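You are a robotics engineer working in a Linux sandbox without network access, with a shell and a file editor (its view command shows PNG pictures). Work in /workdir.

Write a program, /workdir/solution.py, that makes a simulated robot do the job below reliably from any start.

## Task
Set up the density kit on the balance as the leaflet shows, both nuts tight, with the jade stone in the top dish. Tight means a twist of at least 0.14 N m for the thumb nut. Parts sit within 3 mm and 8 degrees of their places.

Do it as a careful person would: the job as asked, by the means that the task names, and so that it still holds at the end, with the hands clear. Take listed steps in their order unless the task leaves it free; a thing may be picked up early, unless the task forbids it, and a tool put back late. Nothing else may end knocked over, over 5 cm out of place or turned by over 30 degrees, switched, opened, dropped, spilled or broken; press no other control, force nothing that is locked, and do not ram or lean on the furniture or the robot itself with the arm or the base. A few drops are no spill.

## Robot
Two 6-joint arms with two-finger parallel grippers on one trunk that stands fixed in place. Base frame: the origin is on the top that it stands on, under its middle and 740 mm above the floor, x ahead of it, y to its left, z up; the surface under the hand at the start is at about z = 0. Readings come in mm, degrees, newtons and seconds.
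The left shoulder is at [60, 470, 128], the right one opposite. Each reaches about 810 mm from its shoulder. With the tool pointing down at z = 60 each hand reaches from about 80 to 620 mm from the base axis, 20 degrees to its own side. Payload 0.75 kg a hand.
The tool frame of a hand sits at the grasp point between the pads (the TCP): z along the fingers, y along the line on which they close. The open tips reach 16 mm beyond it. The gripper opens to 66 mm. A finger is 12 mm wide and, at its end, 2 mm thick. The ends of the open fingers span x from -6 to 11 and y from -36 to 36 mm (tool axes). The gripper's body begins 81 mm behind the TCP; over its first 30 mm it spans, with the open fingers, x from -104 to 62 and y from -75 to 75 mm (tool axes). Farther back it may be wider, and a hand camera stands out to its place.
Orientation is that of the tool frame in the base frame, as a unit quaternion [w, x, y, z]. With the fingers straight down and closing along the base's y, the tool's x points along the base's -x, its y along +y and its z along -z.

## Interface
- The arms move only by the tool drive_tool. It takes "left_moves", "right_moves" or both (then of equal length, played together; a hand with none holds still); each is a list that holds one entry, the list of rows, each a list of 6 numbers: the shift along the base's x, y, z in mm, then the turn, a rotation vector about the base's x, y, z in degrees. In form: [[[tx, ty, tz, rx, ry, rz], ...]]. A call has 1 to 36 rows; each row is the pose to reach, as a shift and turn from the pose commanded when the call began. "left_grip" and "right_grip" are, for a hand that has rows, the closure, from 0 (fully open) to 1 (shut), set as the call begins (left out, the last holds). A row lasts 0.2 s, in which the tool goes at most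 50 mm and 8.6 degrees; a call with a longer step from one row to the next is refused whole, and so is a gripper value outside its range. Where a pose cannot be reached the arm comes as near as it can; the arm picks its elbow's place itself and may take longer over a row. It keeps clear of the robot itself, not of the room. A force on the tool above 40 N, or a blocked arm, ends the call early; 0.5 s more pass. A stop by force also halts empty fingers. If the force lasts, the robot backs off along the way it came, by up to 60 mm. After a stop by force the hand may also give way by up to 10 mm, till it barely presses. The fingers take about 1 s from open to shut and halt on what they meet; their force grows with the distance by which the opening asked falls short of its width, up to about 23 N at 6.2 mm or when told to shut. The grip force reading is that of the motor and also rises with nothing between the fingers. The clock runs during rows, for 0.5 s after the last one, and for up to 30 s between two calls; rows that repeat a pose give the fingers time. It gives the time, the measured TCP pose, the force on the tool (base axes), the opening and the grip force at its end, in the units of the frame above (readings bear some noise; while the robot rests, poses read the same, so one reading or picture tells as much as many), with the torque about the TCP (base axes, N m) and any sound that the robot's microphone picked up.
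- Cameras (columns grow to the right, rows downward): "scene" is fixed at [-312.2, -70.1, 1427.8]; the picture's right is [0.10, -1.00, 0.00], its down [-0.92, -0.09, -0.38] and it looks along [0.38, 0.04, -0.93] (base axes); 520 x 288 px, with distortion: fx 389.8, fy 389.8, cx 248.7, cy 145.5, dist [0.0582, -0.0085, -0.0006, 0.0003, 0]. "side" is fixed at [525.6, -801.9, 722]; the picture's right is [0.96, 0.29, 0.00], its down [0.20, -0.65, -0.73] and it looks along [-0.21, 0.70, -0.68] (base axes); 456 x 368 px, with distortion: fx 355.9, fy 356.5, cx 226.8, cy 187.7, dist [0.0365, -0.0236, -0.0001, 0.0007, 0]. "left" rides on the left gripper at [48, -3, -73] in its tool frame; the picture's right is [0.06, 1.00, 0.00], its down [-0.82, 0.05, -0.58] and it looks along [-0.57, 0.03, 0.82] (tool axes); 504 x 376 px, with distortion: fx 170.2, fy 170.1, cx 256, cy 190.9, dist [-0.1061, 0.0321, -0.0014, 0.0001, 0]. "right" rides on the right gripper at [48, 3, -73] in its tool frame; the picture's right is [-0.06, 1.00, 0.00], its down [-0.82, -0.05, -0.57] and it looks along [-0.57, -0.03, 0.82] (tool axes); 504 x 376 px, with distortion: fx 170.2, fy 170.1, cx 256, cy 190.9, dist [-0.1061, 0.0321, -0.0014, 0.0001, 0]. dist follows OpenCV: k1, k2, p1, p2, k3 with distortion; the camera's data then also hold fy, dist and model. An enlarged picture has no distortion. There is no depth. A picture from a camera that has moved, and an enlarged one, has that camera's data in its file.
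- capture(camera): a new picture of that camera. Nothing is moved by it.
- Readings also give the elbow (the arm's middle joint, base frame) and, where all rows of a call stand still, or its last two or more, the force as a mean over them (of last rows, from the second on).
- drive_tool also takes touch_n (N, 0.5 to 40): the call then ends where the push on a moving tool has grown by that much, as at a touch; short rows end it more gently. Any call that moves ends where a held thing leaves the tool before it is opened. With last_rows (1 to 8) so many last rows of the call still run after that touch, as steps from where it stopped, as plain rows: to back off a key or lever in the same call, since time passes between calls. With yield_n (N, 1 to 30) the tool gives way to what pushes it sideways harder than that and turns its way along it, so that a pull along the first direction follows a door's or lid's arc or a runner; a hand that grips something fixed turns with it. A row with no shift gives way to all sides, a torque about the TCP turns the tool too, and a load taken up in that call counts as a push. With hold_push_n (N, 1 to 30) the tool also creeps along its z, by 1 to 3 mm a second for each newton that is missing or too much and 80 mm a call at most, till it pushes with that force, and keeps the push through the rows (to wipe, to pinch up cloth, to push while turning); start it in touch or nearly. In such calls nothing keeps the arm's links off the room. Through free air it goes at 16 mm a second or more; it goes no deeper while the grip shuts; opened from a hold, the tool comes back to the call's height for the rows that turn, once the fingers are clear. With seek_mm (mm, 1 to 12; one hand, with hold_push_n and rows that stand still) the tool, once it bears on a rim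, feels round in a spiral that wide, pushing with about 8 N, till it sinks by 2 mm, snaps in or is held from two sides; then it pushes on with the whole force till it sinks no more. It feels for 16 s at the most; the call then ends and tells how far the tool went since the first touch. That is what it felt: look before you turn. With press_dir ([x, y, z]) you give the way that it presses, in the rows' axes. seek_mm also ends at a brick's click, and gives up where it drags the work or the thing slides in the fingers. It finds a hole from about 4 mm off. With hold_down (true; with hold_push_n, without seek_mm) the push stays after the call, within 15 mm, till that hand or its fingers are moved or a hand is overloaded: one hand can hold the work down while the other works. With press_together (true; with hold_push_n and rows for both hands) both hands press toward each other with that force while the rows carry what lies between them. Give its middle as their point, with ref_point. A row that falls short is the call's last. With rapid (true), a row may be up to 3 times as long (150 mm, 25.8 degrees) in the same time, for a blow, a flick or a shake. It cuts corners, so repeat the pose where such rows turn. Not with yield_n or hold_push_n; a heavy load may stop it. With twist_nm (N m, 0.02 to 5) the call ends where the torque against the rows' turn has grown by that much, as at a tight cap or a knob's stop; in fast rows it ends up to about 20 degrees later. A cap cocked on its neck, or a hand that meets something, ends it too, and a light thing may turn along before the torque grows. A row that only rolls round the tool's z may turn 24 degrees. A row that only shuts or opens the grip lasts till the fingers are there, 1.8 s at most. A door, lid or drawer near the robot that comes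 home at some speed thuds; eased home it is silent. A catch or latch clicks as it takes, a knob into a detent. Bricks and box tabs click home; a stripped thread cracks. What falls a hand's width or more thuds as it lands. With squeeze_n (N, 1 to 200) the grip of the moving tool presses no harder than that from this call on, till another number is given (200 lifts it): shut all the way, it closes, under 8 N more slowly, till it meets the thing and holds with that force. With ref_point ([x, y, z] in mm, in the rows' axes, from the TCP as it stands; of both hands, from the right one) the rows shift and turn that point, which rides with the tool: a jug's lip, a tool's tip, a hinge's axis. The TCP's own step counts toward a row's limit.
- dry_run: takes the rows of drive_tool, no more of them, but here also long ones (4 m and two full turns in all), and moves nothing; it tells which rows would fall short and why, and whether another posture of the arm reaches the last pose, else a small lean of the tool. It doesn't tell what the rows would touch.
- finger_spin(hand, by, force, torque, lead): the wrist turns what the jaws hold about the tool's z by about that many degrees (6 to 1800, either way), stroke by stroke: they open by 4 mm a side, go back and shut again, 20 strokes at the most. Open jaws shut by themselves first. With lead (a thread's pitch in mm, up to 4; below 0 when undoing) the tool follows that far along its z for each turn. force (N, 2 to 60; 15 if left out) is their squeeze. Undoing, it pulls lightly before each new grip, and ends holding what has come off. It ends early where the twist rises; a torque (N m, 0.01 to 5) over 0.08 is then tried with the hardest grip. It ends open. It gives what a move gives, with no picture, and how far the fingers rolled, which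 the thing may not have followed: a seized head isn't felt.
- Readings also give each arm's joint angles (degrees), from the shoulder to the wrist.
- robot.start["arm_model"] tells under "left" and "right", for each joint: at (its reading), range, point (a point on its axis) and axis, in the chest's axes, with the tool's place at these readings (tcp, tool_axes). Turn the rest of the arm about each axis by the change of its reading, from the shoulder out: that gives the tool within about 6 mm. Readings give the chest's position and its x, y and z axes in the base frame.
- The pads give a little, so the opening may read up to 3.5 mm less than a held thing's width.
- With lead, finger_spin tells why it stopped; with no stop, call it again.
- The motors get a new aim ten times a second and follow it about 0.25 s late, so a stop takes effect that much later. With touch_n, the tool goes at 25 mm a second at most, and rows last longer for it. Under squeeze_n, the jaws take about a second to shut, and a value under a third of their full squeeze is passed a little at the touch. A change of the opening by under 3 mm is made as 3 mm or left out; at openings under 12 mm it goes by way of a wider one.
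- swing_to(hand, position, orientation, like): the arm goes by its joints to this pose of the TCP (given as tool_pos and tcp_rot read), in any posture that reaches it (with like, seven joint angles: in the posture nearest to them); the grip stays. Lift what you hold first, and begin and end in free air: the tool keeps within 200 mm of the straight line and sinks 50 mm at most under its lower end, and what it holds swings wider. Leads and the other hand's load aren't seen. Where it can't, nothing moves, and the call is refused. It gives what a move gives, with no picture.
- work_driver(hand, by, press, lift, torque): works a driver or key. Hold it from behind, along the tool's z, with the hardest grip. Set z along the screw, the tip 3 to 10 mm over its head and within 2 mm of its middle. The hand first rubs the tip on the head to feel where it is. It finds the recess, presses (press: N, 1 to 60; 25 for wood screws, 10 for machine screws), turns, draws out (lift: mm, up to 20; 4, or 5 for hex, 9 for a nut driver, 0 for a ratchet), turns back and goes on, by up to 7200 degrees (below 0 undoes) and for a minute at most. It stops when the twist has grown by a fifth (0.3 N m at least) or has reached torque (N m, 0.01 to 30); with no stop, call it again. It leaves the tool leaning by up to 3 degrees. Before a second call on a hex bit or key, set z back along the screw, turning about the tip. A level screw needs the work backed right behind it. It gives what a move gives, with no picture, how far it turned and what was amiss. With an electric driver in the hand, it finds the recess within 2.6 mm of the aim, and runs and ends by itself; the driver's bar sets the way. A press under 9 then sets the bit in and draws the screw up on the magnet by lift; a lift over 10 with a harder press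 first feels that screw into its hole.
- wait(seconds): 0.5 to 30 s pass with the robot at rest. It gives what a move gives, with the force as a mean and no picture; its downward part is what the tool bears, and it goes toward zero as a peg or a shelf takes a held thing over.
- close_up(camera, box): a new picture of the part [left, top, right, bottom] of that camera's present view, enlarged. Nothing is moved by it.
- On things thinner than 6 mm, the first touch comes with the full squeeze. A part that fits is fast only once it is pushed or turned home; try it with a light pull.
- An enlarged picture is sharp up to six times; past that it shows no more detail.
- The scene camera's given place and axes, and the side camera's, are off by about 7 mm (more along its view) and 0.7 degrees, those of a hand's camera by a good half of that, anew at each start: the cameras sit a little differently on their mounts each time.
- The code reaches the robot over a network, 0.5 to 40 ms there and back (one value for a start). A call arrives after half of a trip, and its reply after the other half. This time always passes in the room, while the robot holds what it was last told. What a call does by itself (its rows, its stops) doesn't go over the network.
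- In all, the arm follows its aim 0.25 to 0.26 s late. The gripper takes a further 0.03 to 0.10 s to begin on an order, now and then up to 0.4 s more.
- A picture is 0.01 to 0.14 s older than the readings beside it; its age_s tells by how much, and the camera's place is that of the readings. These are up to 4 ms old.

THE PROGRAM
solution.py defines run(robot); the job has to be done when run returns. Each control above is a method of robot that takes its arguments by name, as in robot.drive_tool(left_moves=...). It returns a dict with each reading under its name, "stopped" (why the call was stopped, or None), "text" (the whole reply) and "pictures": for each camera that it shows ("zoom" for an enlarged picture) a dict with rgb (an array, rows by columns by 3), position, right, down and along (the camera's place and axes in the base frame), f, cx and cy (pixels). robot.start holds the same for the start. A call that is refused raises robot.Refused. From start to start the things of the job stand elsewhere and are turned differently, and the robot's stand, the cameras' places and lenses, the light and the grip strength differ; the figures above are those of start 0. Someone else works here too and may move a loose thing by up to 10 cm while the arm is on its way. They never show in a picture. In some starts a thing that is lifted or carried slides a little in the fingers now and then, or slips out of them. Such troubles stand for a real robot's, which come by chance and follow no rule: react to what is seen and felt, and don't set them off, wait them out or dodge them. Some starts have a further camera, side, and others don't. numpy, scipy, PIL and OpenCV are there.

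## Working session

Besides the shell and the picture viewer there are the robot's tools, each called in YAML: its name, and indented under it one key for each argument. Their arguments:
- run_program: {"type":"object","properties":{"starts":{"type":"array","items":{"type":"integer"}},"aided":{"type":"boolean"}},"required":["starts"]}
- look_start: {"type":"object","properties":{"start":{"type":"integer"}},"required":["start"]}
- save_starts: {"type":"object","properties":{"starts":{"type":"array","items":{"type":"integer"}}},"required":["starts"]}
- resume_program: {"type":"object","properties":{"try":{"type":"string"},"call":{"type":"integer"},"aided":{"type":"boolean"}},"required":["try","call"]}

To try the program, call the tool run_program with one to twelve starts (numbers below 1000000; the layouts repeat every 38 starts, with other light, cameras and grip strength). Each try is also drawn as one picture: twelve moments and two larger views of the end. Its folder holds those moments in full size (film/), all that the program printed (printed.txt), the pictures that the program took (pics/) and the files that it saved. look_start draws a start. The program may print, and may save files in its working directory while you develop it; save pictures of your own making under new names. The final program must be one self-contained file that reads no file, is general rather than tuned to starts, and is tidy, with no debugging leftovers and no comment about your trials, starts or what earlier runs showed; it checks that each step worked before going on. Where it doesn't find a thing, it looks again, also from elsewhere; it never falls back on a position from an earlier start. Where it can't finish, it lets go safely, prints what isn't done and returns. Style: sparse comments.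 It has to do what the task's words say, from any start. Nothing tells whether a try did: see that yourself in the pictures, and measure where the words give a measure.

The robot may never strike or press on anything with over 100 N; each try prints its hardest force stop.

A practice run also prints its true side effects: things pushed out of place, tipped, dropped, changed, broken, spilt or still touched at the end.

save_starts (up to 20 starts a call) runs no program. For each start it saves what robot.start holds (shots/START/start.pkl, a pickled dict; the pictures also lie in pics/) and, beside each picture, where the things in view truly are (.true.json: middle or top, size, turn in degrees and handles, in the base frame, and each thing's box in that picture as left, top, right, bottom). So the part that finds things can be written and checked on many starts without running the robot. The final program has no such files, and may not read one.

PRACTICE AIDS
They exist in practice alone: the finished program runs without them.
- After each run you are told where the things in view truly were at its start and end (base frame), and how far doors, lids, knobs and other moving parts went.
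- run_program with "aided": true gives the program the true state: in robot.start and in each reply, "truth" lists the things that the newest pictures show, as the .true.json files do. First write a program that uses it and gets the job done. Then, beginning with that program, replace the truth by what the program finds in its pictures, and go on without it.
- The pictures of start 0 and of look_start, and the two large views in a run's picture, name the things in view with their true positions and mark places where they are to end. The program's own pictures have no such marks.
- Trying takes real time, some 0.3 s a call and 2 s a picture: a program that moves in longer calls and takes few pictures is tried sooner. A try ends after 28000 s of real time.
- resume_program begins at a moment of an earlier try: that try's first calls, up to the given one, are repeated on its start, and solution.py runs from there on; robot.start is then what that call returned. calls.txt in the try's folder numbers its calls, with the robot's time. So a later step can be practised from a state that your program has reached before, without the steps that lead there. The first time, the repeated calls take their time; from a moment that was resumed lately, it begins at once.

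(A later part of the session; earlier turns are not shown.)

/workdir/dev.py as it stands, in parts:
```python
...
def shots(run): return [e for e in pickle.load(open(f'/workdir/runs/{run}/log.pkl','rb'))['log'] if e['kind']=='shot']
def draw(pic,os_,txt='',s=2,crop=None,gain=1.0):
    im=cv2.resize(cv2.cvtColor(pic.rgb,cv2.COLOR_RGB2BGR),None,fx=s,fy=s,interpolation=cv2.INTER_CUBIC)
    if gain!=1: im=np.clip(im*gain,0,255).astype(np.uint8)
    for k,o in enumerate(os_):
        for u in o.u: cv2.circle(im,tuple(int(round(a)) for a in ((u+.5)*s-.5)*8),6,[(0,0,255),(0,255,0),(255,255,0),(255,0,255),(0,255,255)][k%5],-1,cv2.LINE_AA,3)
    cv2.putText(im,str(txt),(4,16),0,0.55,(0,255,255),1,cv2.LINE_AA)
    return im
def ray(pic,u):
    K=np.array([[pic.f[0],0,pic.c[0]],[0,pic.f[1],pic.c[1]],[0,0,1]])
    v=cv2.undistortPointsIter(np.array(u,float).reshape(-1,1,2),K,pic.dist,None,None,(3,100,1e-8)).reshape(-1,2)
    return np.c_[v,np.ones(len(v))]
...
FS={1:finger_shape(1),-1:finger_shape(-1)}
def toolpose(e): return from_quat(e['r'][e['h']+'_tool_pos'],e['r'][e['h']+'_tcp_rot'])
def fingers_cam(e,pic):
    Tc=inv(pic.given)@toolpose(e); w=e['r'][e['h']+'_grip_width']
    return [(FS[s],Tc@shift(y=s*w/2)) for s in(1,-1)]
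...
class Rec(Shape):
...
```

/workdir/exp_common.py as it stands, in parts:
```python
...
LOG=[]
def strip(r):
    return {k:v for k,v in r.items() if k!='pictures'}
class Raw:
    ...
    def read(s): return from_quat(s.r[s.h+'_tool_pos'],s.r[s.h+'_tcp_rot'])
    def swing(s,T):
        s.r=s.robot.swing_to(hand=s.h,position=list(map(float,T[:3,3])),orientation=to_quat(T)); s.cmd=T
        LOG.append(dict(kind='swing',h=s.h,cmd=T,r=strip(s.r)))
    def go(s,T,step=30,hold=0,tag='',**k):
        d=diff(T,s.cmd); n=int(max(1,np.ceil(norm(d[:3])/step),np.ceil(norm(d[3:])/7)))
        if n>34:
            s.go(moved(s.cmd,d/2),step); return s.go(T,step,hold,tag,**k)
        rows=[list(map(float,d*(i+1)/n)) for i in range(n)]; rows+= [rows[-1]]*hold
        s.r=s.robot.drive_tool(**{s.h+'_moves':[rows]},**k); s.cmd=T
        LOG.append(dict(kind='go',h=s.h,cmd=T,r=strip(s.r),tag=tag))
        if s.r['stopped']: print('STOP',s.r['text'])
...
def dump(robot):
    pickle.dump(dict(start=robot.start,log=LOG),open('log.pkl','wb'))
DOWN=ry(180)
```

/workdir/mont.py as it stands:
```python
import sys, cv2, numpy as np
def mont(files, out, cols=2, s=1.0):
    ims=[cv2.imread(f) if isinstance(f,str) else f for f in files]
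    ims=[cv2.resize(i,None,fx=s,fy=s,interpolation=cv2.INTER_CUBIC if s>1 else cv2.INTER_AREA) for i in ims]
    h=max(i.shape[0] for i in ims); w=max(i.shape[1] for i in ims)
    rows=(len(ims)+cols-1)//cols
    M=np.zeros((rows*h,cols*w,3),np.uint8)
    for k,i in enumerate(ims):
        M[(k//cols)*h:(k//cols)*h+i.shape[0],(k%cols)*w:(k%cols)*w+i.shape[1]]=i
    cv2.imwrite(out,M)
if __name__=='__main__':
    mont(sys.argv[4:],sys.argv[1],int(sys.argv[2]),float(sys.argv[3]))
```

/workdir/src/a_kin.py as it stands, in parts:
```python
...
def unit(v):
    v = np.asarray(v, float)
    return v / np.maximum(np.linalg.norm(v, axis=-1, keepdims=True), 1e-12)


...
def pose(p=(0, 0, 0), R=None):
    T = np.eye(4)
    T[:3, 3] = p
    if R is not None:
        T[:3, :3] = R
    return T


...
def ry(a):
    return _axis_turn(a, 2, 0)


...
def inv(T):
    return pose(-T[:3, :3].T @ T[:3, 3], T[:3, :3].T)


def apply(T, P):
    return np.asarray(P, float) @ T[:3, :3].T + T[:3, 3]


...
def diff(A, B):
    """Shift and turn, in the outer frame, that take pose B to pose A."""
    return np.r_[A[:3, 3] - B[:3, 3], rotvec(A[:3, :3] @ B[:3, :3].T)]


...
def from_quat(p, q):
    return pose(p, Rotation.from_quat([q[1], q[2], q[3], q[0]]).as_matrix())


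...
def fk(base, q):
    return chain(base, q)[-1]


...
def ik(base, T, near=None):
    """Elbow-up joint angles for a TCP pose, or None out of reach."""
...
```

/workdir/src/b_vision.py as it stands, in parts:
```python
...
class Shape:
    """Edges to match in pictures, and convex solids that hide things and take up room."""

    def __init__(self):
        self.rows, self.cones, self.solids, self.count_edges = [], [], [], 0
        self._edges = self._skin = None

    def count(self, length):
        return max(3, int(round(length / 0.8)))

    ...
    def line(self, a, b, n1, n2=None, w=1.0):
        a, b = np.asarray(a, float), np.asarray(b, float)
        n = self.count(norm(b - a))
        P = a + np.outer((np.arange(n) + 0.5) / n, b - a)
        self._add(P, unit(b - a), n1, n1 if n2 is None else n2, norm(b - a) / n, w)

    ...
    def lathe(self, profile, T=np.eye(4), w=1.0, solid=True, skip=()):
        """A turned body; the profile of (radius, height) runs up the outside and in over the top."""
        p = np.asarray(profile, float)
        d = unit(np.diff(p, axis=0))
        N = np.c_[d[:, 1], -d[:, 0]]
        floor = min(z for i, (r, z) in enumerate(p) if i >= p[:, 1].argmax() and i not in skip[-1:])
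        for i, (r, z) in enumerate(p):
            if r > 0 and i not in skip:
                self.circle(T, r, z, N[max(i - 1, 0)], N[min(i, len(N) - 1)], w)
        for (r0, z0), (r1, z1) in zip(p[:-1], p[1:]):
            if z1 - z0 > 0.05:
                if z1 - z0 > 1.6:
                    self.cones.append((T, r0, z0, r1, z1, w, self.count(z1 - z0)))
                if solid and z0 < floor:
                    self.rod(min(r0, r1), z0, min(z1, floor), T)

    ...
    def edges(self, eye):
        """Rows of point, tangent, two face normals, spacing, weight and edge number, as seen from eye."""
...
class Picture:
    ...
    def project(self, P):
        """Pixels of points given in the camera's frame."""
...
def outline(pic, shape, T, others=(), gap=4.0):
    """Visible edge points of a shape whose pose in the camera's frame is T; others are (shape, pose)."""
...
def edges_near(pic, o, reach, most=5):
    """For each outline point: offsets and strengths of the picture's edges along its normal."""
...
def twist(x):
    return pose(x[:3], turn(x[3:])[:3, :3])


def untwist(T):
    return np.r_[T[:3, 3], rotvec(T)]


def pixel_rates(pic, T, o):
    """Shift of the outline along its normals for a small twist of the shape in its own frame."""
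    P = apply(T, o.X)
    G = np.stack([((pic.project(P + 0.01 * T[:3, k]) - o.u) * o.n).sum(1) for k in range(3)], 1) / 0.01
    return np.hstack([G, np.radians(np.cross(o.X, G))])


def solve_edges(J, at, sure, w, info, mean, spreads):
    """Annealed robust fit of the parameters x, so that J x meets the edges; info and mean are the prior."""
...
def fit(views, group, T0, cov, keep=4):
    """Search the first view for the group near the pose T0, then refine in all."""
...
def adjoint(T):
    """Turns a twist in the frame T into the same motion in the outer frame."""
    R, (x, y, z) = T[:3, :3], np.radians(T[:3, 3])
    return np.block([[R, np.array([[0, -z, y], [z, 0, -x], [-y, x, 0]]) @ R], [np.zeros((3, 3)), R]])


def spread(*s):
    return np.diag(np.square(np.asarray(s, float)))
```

View /workdir/tmp/a.png

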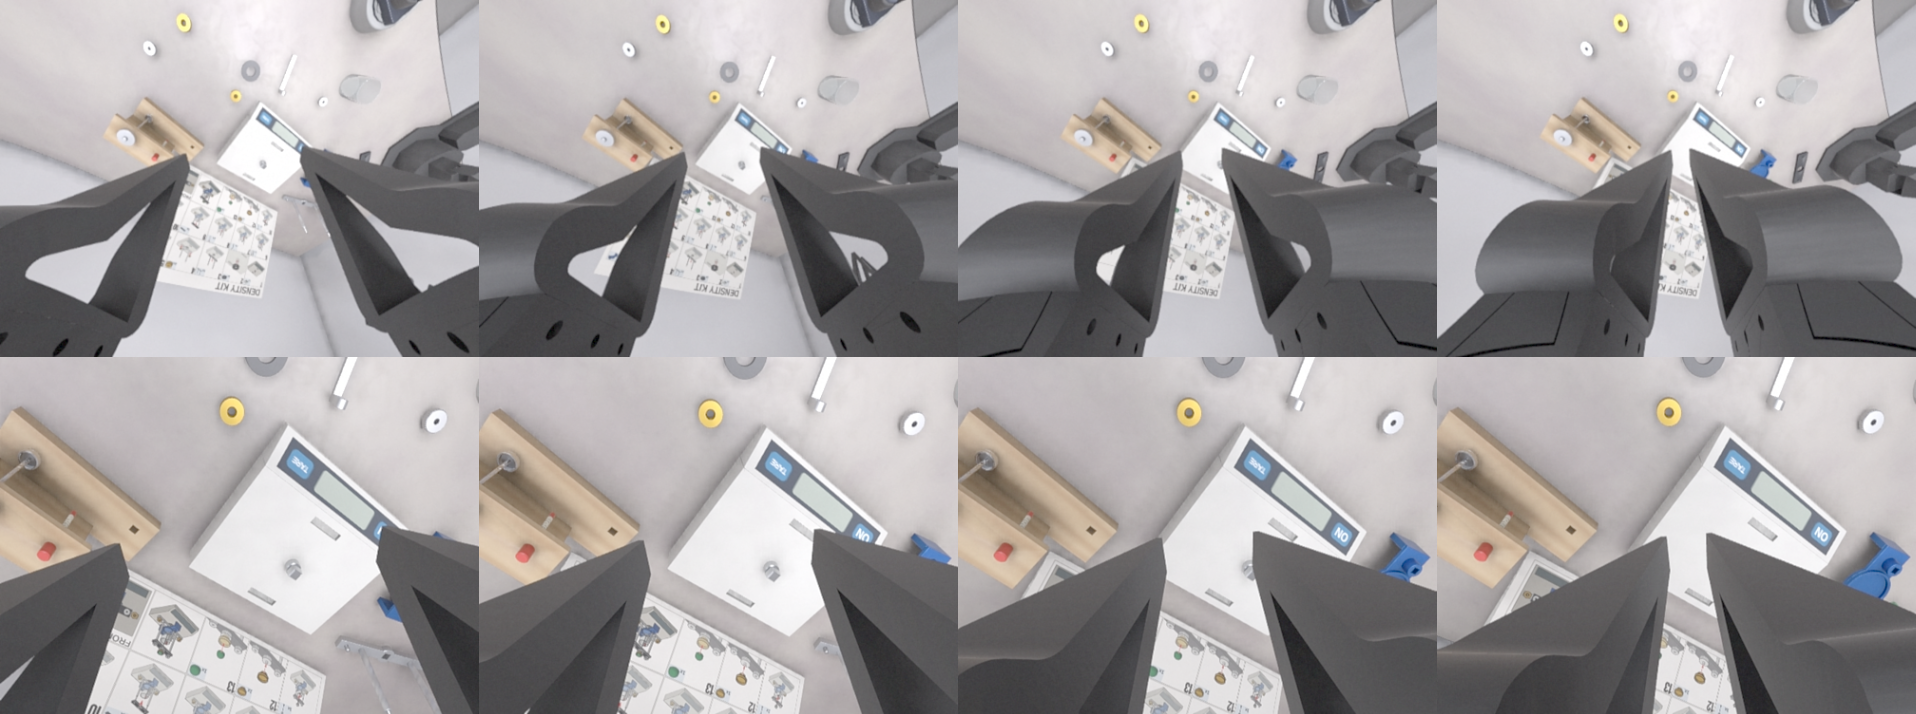

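```bash
cd /workdir; sed -i 's/floor = min(z for i, (r, z) in enumerate(p) if i >= p\[:, 1\].argmax() and i not in skip\[-1:\])/floor = min(z for i, (r, z) in enumerate(p) if i == p[:, 1].argmax() or i > p[:, 1].argmax() and i not in skip)/' src/b_vision.py
timeout 500 python3 m_parts.py holder
cat > m_fing.py <<'EOF'
exec(open('dev.py').read())
from scipy.optimize import least_squares
S=[e for e in shots('007_start9') if e['tag']=='finger']
def rays(k,u):
    e=S[k]; pic=Picture(e['pic']); C=inv(toolpose(e))@pic.given
    return C[:3,3],C[:3,:3]@unit(ray(pic,np.array([u[0],u[1]-357])/.95)[0]),e['r']['right_grip_width']
def tri(obs):
    A=np.zeros((3,3));b=np.zeros(3)
    for k,s,u in obs:
        o,d,w=rays(k,u); m=np.array([1,s,1]); o=o*m-[0,w/2,0]; d=d*m; M=np.eye(3)-np.outer(d,d); A+=M; b+=M@o
    return np.linalg.solve(A,b)
A=tri([(1,-1,(121,543)),(1,1,(380,529)),(7,-1,(229,537)),(7,1,(271,534))]); B=tri([(1,-1,(128,577)),(1,1,(377,563)),(7,-1,(231,567)),(7,1,(270,563))])
def dirn(P,obs):
    N=[]
    for k,s,u in obs:
        o,d,w=rays(k,u); m=np.array([1,s,1]); o=o*m-[0,w/2,0]; N.append(unit(np.cross(P-o,d*m)))
    v=np.linalg.svd(np.array(N))[2][-1]; return v/-v[2]
print(A,B,dirn(A,[(1,-1,(0,598)),(1,1,(479,562)),(5,-1,(0,632)),(5,1,(479,606))]),dirn(B,[(1,-1,(70,714)),(1,1,(452,714)),(7,-1,(215,714)),(7,1,(290,714))]))
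def lines(p):
    A,B=p[:3],p[3:6]
    return [(A+.06*(B-A),B+.06*(A-B)),(A+.5*np.r_[p[6:8],-1],A+25*np.r_[p[6:8],-1]),(B+.5*np.r_[p[8:10],-1],B+45*np.r_[p[8:10],-1])]
p=np.r_[A,B,dirn(A,[(1,-1,(0,598)),(1,1,(479,562)),(5,-1,(0,632)),(5,1,(479,606))])[:2],dirn(B,[(1,-1,(70,714)),(1,1,(452,714)),(7,-1,(215,714)),(7,1,(290,714))])[:2]]
G=[]
for run in('007_start9','007_start14'):
    for h in('left','right'): G.append([(Picture(e['pic']),e['r'][h+'_grip_width'],toolpose(e)) for e in shots(run) if e['tag']=='finger' and e['h']==h and e['r'][h+'_grip_width']>20])
for i in range(20):
    s=pickle.load(open(f'shots/{i}/start.pkl','rb'))
    for h in('left','right'): G.append([(Picture(s['pictures'][h]),s[h+'_grip_width'],from_quat(s[h+'_tool_pos'],s[h+'_tcp_rot']))])
def shape(p,w,Shape=Shape,cn=None):
    Rec.counts=cn and list(cn); Rec.log=[]; F=Rec()
    for s in(1,-1):
        for a,b in lines(p): F.line((a+[0,w/2,0])*[1,s,1],(b+[0,w/2,0])*[1,s,1],(1,0,-1),(-1,0,1))
    return F,Rec.log
cov=spread(3,3,3,.3,.3,.3); Ts=[];T0=[]
for g in G:
    pic,w,T=g[0]; t0=inv(pic.given)@T; A_=adjoint(inv(t0)); f=fit([(pic,np.eye(4),[])],[(shape(p,w)[0],np.eye(4))],t0,A_@(cov*2)@A_.T); Ts.append(f.T); T0.append(t0)
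for s in(3,2,1.5,1,.8,.7):
    N=10+6*len(G); info=np.eye(N)*1e-2; mean=np.zeros(N); rows=[]
    for i,g in enumerate(G):
        sl=slice(10+6*i,16+6*i); A_=adjoint(inv(T0[i])); info[sl,sl]=np.linalg.inv(A_@cov@A_.T); mean[sl]=untwist(inv(Ts[i])@T0[i]); T=Ts[i]
        for pic,w,_ in g:
            sh,cn=shape(p,w); o=outline(pic,sh,T,[],3); J=np.zeros((len(o.w),N)); J[:,sl]=pixel_rates(pic,T,o)
            for k in range(10): J[:,k]=((pic.project(apply(T,shape(p+np.eye(10)[k]*1e-3,w,cn=cn)[0].edges(np.zeros(3))[o.index,:3]))-o.u)*o.n).sum(1)/1e-3
            rows.append((J,*edges_near(pic,o,np.ceil(2.2*s+1)),o.w/(1+np.bincount(o.edge)[o.edge]/25)))
    J,at,sure,w=(np.concatenate(c) for c in zip(*rows)); x,H,tot,tg=solve_edges(J,at,sure,w,info,mean,[s,s,.8*s]); p=p+x[:10]
    for i in range(len(G)): Ts[i]=Ts[i]@twist(x[10+6*i:16+6*i])
ww=tot/(tot+.25); print(p.round(3).tolist(),'rms',np.sqrt((ww*(tg-J@x)**2).sum()/ww.sum()),ww.mean())
E=np.array([untwist(t0@inv(t)) for t0,t in zip(T0,Ts)]); print(E[:4]); print(E.mean(0),E.std(0))
print([ (inv(t0)).round(4).tolist() for t0 in T0[:2]], np.std([untwist(inv(T0[4])@t) for t in T0[4::2]],0))
mont([draw(pic,[outline(pic,shape(p,w)[0],Ts[i],[],5)],'',1,gain=2) for i,k in((1,0),(1,1),(1,3),(2,5)) for pic,w,_ in [G[i][k]]],'tmp/a.png',4,.95)
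EOF
timeout 500 python3 m_fing.py
```

```text
holder
36 0.51; 38 0.70; 40 0.61; 42 0.60; 44 0.62; 46 0.46; 48 0.62; 50 0.69; 
x0=-30.14(0.08) hx=-64.10(0.23) hy=-10.04(0.23) y0=-25.66(0.06) rms 0.49 match 0.77
b=19.59(0.06) x0=-30.14(0.07) x1=85.02(0.06) wy=18.47(0.10) s0=120.49(0.04) y0=-25.85(0.06) hx=-64.21(0.11) hy=-9.94(0.11) h=4.38(0.07) gx=52.03(0.05) gy=-5.75(0.05) gz=138.19(0.04) gc=0.41(0.03) pr=3.99(0.03) pc=0.92(0.05) kr=8.77(0.03) kz=33.24(0.08) rr=1.40(0.02) tx=-5.24(0.06) ty=-5.72(0.06) tr=4.91(0.02) tc=0.94(0.04) sr=2.26(0.03) sz=61.14(0.18) rms 0.35 match 0.67
[ 8.18  0.8  15.5 ] [-0.01  0.52 13.18] [-0.25  1.4  -1.  ] [-0.17  0.04 -1.  ]
[8.041, -0.028, 15.764, 0.723, -0.072, 15.675, -0.199, 1.274, -0.363, 0.101] rms 0.37503647074979174 0.536980804928753
[[-1.66 -1.14  3.4   0.06 -0.23 -0.28]
 [-1.7  -2.59  2.87  0.07  0.03  0.32]
 [-4.51 -1.89 -0.99  0.05  0.22  0.08]
 [-1.7  -2.66  7.5   0.15  0.17 -0.24]]
[-0.16 -0.   -0.    0.    0.04  0.03] [2.36 2.26 3.87 0.07 0.1  0.19]
[[[0.0604, -0.817, -0.5735, 47.1107], [0.9982, 0.0495, 0.0347, -2.5294], [0.0, -0.5746, 0.8185, -73.1276], [0.0, 0.0, 0.0, 1.0]], [[-0.0602, -0.8171, -0.5733, 47.1352], [0.9982, -0.0495, -0.0343, 3.7834], [-0.0004, -0.5743, 0.8186, -72.7905], [0.0, 0.0, 0.0, 1.0]]] [0.45 0.58 0.2  0.07 0.09 0.05]
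```

View /workdir/tmp/a.png

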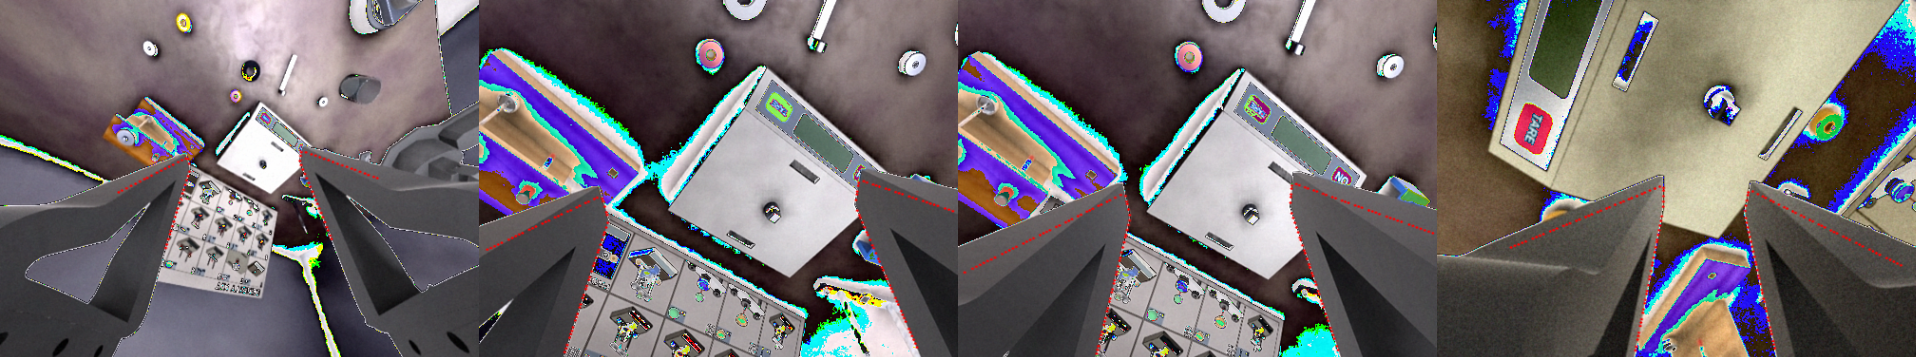

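```bash
cd /workdir; sed -i 's/np.clip(im\*gain,0,255)/np.clip(im*float(gain),0,255)/' dev.py; python3 - <<'EOF'
s=open('m_fing.py').read()
s=s.replace("G=[]\n","""for k,sg,u in[(1,-1,(0,598)),(1,1,(479,553)),(3,-1,(0,611)),(3,1,(479,576)),(5,-1,(0,632)),(5,1,(479,604)),(7,-1,(0,639)),(7,1,(479,612))]:
    ua={(1,-1):(121,543),(1,1):(380,529),(3,-1):(165,540),(3,1):(336,530),(5,-1):(204,538),(5,1):(296,532),(7,-1):(229,537),(7,1):(271,534)}[k,sg]
    n=unit(np.cross(rays(k,ua)[1]*[1,sg,1],rays(k,u)[1]*[1,sg,1])); NN=globals().setdefault('NN',[]); NN.append(n)
v=np.linalg.svd(np.array(NN))[2][-1]; print(v/-v[2],np.array(NN)@v); p[6:8]=(v/-v[2])[:2]
G=[]
""",1).replace("A+25*np.r_","A+22*np.r_").replace("for s in(3,2,1.5,1,.8,.7)","for s in(5,4,3,2,1.5,1,.8,.7)").replace("print([ (inv","0 and print([ (inv")
open('m_fing.py','w').write(s)
EOF
timeout 500 python3 m_fing.py
```

```text
[ 8.18  0.8  15.5 ] [-0.01  0.52 13.18] [-0.25  1.4  -1.  ] [-0.17  0.04 -1.  ]
[ 0.07  0.72 -1.  ] [ 0.04 -0.03 -0.    0.01 -0.01  0.02 -0.03 -0.01]
[9.668, 0.295, 14.157, -0.211, -0.044, 13.224, 0.173, 0.524, -0.363, 0.101] rms 0.2937511012516293 0.6768169556806783
[[-0.92 -6.05 13.45  0.07  0.49 -0.09]
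 [-2.53 -1.53  9.3  -0.02 -0.81  1.04]
 [-4.68  0.06 -2.54 -0.07  0.28  0.02]
 [-1.55 -0.49  5.87  0.08  0.12 -0.19]]
[-0.3   0.01  0.01 -0.    0.05  0.05] [2.41 2.57 5.09 0.08 0.21 0.4 ]
```

View /workdir/tmp/a.png

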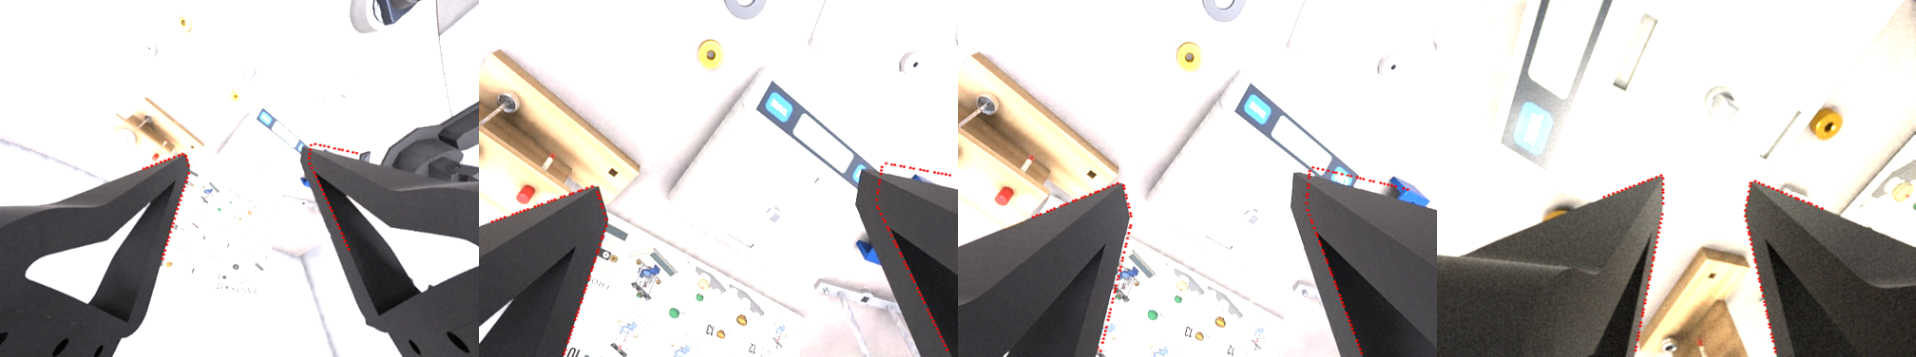

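```bash
cd /workdir; python3 - <<'EOF'
s=open('m_fing.py').read()
s=s.replace("G=[]\n","p=np.array([9.668, 0.295, 14.157, -0.211, -0.044, 13.224, 0.173, 0.524, -0.363, 0.101])\nG=[]\n",1).replace("for s in(5,4,3,2,1.5,1,.8,.7)","for s in(3,2,2,1.5,1,.8,.7,.7)").replace("A_@(cov*2)@A_.T)","A_@(cov*2)@A_.T,8)").replace("A+22*np.r_","A+30*np.r_")
s+="\nprint(np.abs(E).max(0))"
open('m_fing.py','w').write(s)
EOF
timeout 500 python3 m_fing.py
```

```text
[ 8.18  0.8  15.5 ] [-0.01  0.52 13.18] [-0.25  1.4  -1.  ] [-0.17  0.04 -1.  ]
[ 0.07  0.72 -1.  ] [ 0.04 -0.03 -0.    0.01 -0.01  0.02 -0.03 -0.01]
[9.015, 0.132, 16.127, -0.974, -0.142, 15.322, 0.181, 0.496, -0.367, 0.103] rms 0.2274586709442022 0.7657843606648764
[[-0.36 -1.74 -2.91  0.02  0.32  0.11]
 [-1.4  -1.34  3.74 -0.24 -0.08  0.43]
 [-4.76 -0.66  0.04 -0.08  0.31  0.02]
 [-1.53 -1.13  8.42  0.12  0.13 -0.2 ]]
[-0.24  0.    0.   -0.    0.03  0.08] [2.08 2.27 4.89 0.08 0.13 0.24]
[ 4.76  5.95 12.24  0.24  0.32  0.67]
```

View /workdir/tmp/a.png

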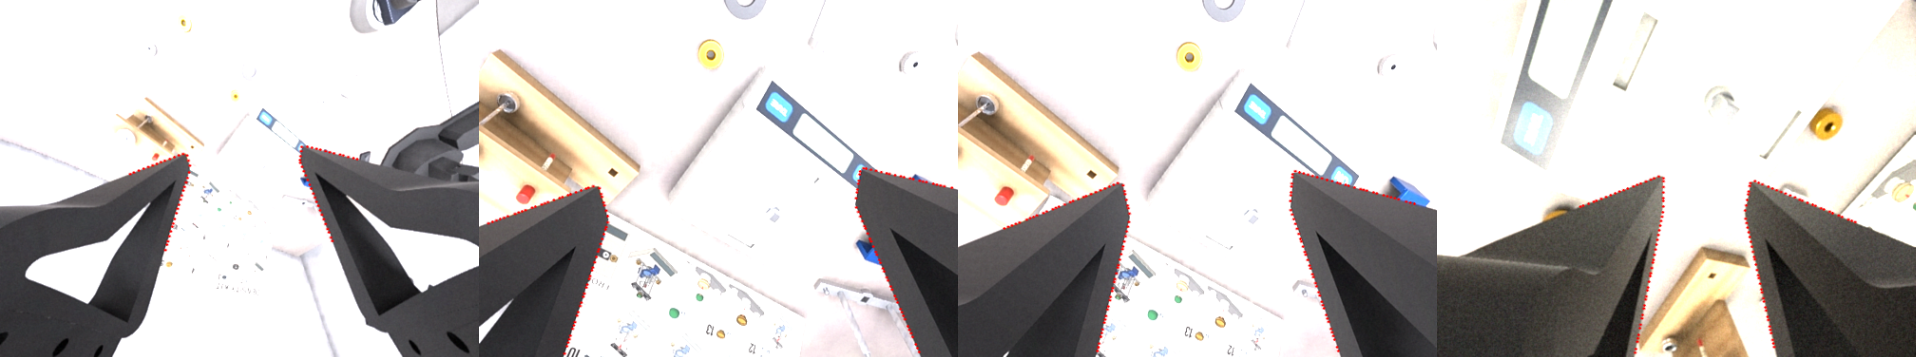

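```bash
cd /workdir
cat > exp4.py <<'EOF'
def run(robot):
    rng=np.random.default_rng(0)
    A=Raw(robot,'right')
    T=pose([300,-50,170])@ry(-20)@DOWN
    A.swing(pose([300,-50,220])@ry(-20)@DOWN); A.go(T)
    q0=ik(A.base,T); mid=np.array([0,-1.2,-.45,0,.1,0])
    for j in (0,1,2,3,4):
        for s in(1,-1):
            for a in np.r_[3,3+0.08*np.arange(1,13)]:
                q=q0.copy(); q[j]+=s*a; A.go(fk(A.base,q),tag='st%d%+d'%(j,s))
        A.go(fk(A.base,q0))
    for j in (2,4):
        for s in(1,-1):
            for a in(.4,.5,.6,.7,.8,.9,1,1.2,1.4):
                q=ik(A.base,A.read())+mid; A.go(fk(A.base,q),tag='mid')
                q2=q.copy(); q2[j]+=s*a
                A.r=robot.drive_tool(right_moves=[[list(map(float,diff(fk(A.base,q2),A.cmd))),[0.]*6]])
                LOG.append(dict(kind='go',h='right',cmd=A.cmd,r=strip(A.r),tag='pulse%d %+.1f'%(j,s*a)))
    for i in range(10): A.go(A.cmd,tag='rest',hold=4)
    dump(robot)
EOF
cat src/a_kin.py exp_common.py exp4.py > solution.py
```

```text
(no output)
```

run_program:
  starts: [14]

```text
start 14: the program ran to its end; ended at 176 s after 219 calls; force stops 0; side effects: none; picture: runs/008_start14/film.png
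truly, at the start (base frame, mm): density balance middle [281.0, -54.0, 32.0], turned -93.0 degrees; dust collar middle [245.0, -292.0, 5.0], turned -75.0 degrees; weighing frame middle [348.0, 192.0, 76.0], turned -106.0 degrees; counterweight middle [195.0, 106.0, 6.0], turned -128.0 degrees; counterweight middle [423.0, -43.0, 6.0], turned -57.0 degrees; beaker bridge middle [441.0, 116.0, 28.0], turned -179.0 degrees; small beaker middle [100.0, 217.0, 35.0], turned -168.0 degrees; thermometer post middle [446.0, -148.0, 5.0], turned 178.0 degrees; thermometer middle [413.0, -283.0, 102.0], turned -91.0 degrees; cross bar middle [360.0, 434.0, 5.0], turned -62.0 degrees; basket hanger middle [412.0, -340.0, 86.0], turned -91.0 degrees; weighing dish middle [247.0, -207.0, 9.0], turned -157.0 degrees; jade stone middle [171.0, 251.0, 7.0], turned -8.0 degrees; thumb nut middle [363.0, -411.0, 7.0], turned -145.0 degrees; thumb nut middle [336.0, -242.0, 7.0], turned -16.0 degrees; parts holder middle [419.0, -288.0, 64.0], turned -91.0 degrees
truly, at the end (base frame, mm): density balance middle [281.0, -54.0, 32.0], turned -93.0 degrees; dust collar middle [245.0, -292.0, 5.0], turned -75.0 degrees; weighing frame middle [348.0, 192.0, 76.0], turned -106.0 degrees; counterweight middle [195.0, 106.0, 6.0], turned -128.0 degrees; counterweight middle [423.0, -43.0, 6.0], turned -57.0 degrees; beaker bridge middle [441.0, 116.0, 28.0], turned -179.0 degrees; small beaker middle [100.0, 217.0, 35.0], turned -168.0 degrees; thermometer post middle [446.0, -148.0, 5.0], turned 178.0 degrees; thermometer middle [413.0, -283.0, 102.0], turned -91.0 degrees; cross bar middle [360.0, 434.0, 5.0], turned -62.0 degrees; basket hanger middle [412.0, -340.0, 86.0], turned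 -91.0 degrees; weighing dish middle [247.0, -207.0, 9.0], turned -157.0 degrees; jade stone middle [171.0, 251.0, 7.0], turned -8.0 degrees; thumb nut middle [363.0, -411.0, 7.0], turned -145.0 degrees; thumb nut middle [336.0, -242.0, 7.0], turned -16.0 degrees; parts holder middle [419.0, -288.0, 64.0], turned -91.0 degrees
```

```bash
cd /workdir; ls -la; ls src runs
```

```text
total 116
drwxr-xr-x  8 agent agent 4096 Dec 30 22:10 .
drwxr-xr-x 22 root  root  4096 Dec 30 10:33 ..
-rw-r--r--  1 agent agent  769 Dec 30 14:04 an1.py
-rw-r--r--  1 agent agent 1510 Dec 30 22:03 cal_data.py
-rw-r--r--  1 agent agent 2922 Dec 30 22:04 cal_fit.py
-rw-r--r--  1 agent agent 4365 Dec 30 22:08 dev.py
-rw-r--r--  1 agent agent  773 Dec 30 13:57 exp1.py
-rw-r--r--  1 agent agent 2874 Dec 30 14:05 exp2.py
-rw-r--r--  1 agent agent 2515 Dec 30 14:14 exp3.py
-rw-r--r--  1 agent agent  921 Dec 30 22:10 exp4.py
-rw-r--r--  1 agent agent 1511 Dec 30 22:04 exp_common.py
-rw-r--r--  1 agent agent 1316 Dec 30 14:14 m_bal.py
-rw-r--r--  1 agent agent 4172 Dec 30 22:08 m_fing.py
-rw-r--r--  1 agent agent 4504 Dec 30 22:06 m_parts.py
-rw-r--r--  1 agent agent  616 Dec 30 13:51 mont.py
drwxr-xr-x  2 agent agent 4096 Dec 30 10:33 pics
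drwxr-xr-x 12 agent agent 4096 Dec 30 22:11 runs
-rw-r--r--  1 agent agent  343 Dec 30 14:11 sheet.py
drwxr-xr-x 22 agent agent 4096 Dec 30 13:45 shots
-rw-r--r--  1 agent agent 6393 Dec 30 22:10 solution.py
drwxr-xr-x  2 agent agent 4096 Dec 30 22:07 src
drwxr-xr-x  3 agent agent 4096 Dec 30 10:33 start0
drwxr-xr-x  2 agent agent 4096 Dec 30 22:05 tmp
-rw-r--r--  1 agent agent  227 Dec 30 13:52 truth.py
runs:
002_start1
003_start1
004_start1
005_start1
005_start9
006_start1
007_start14
007_start17
007_start9
008_start14

src:
a_kin.py
b_vision.py
```

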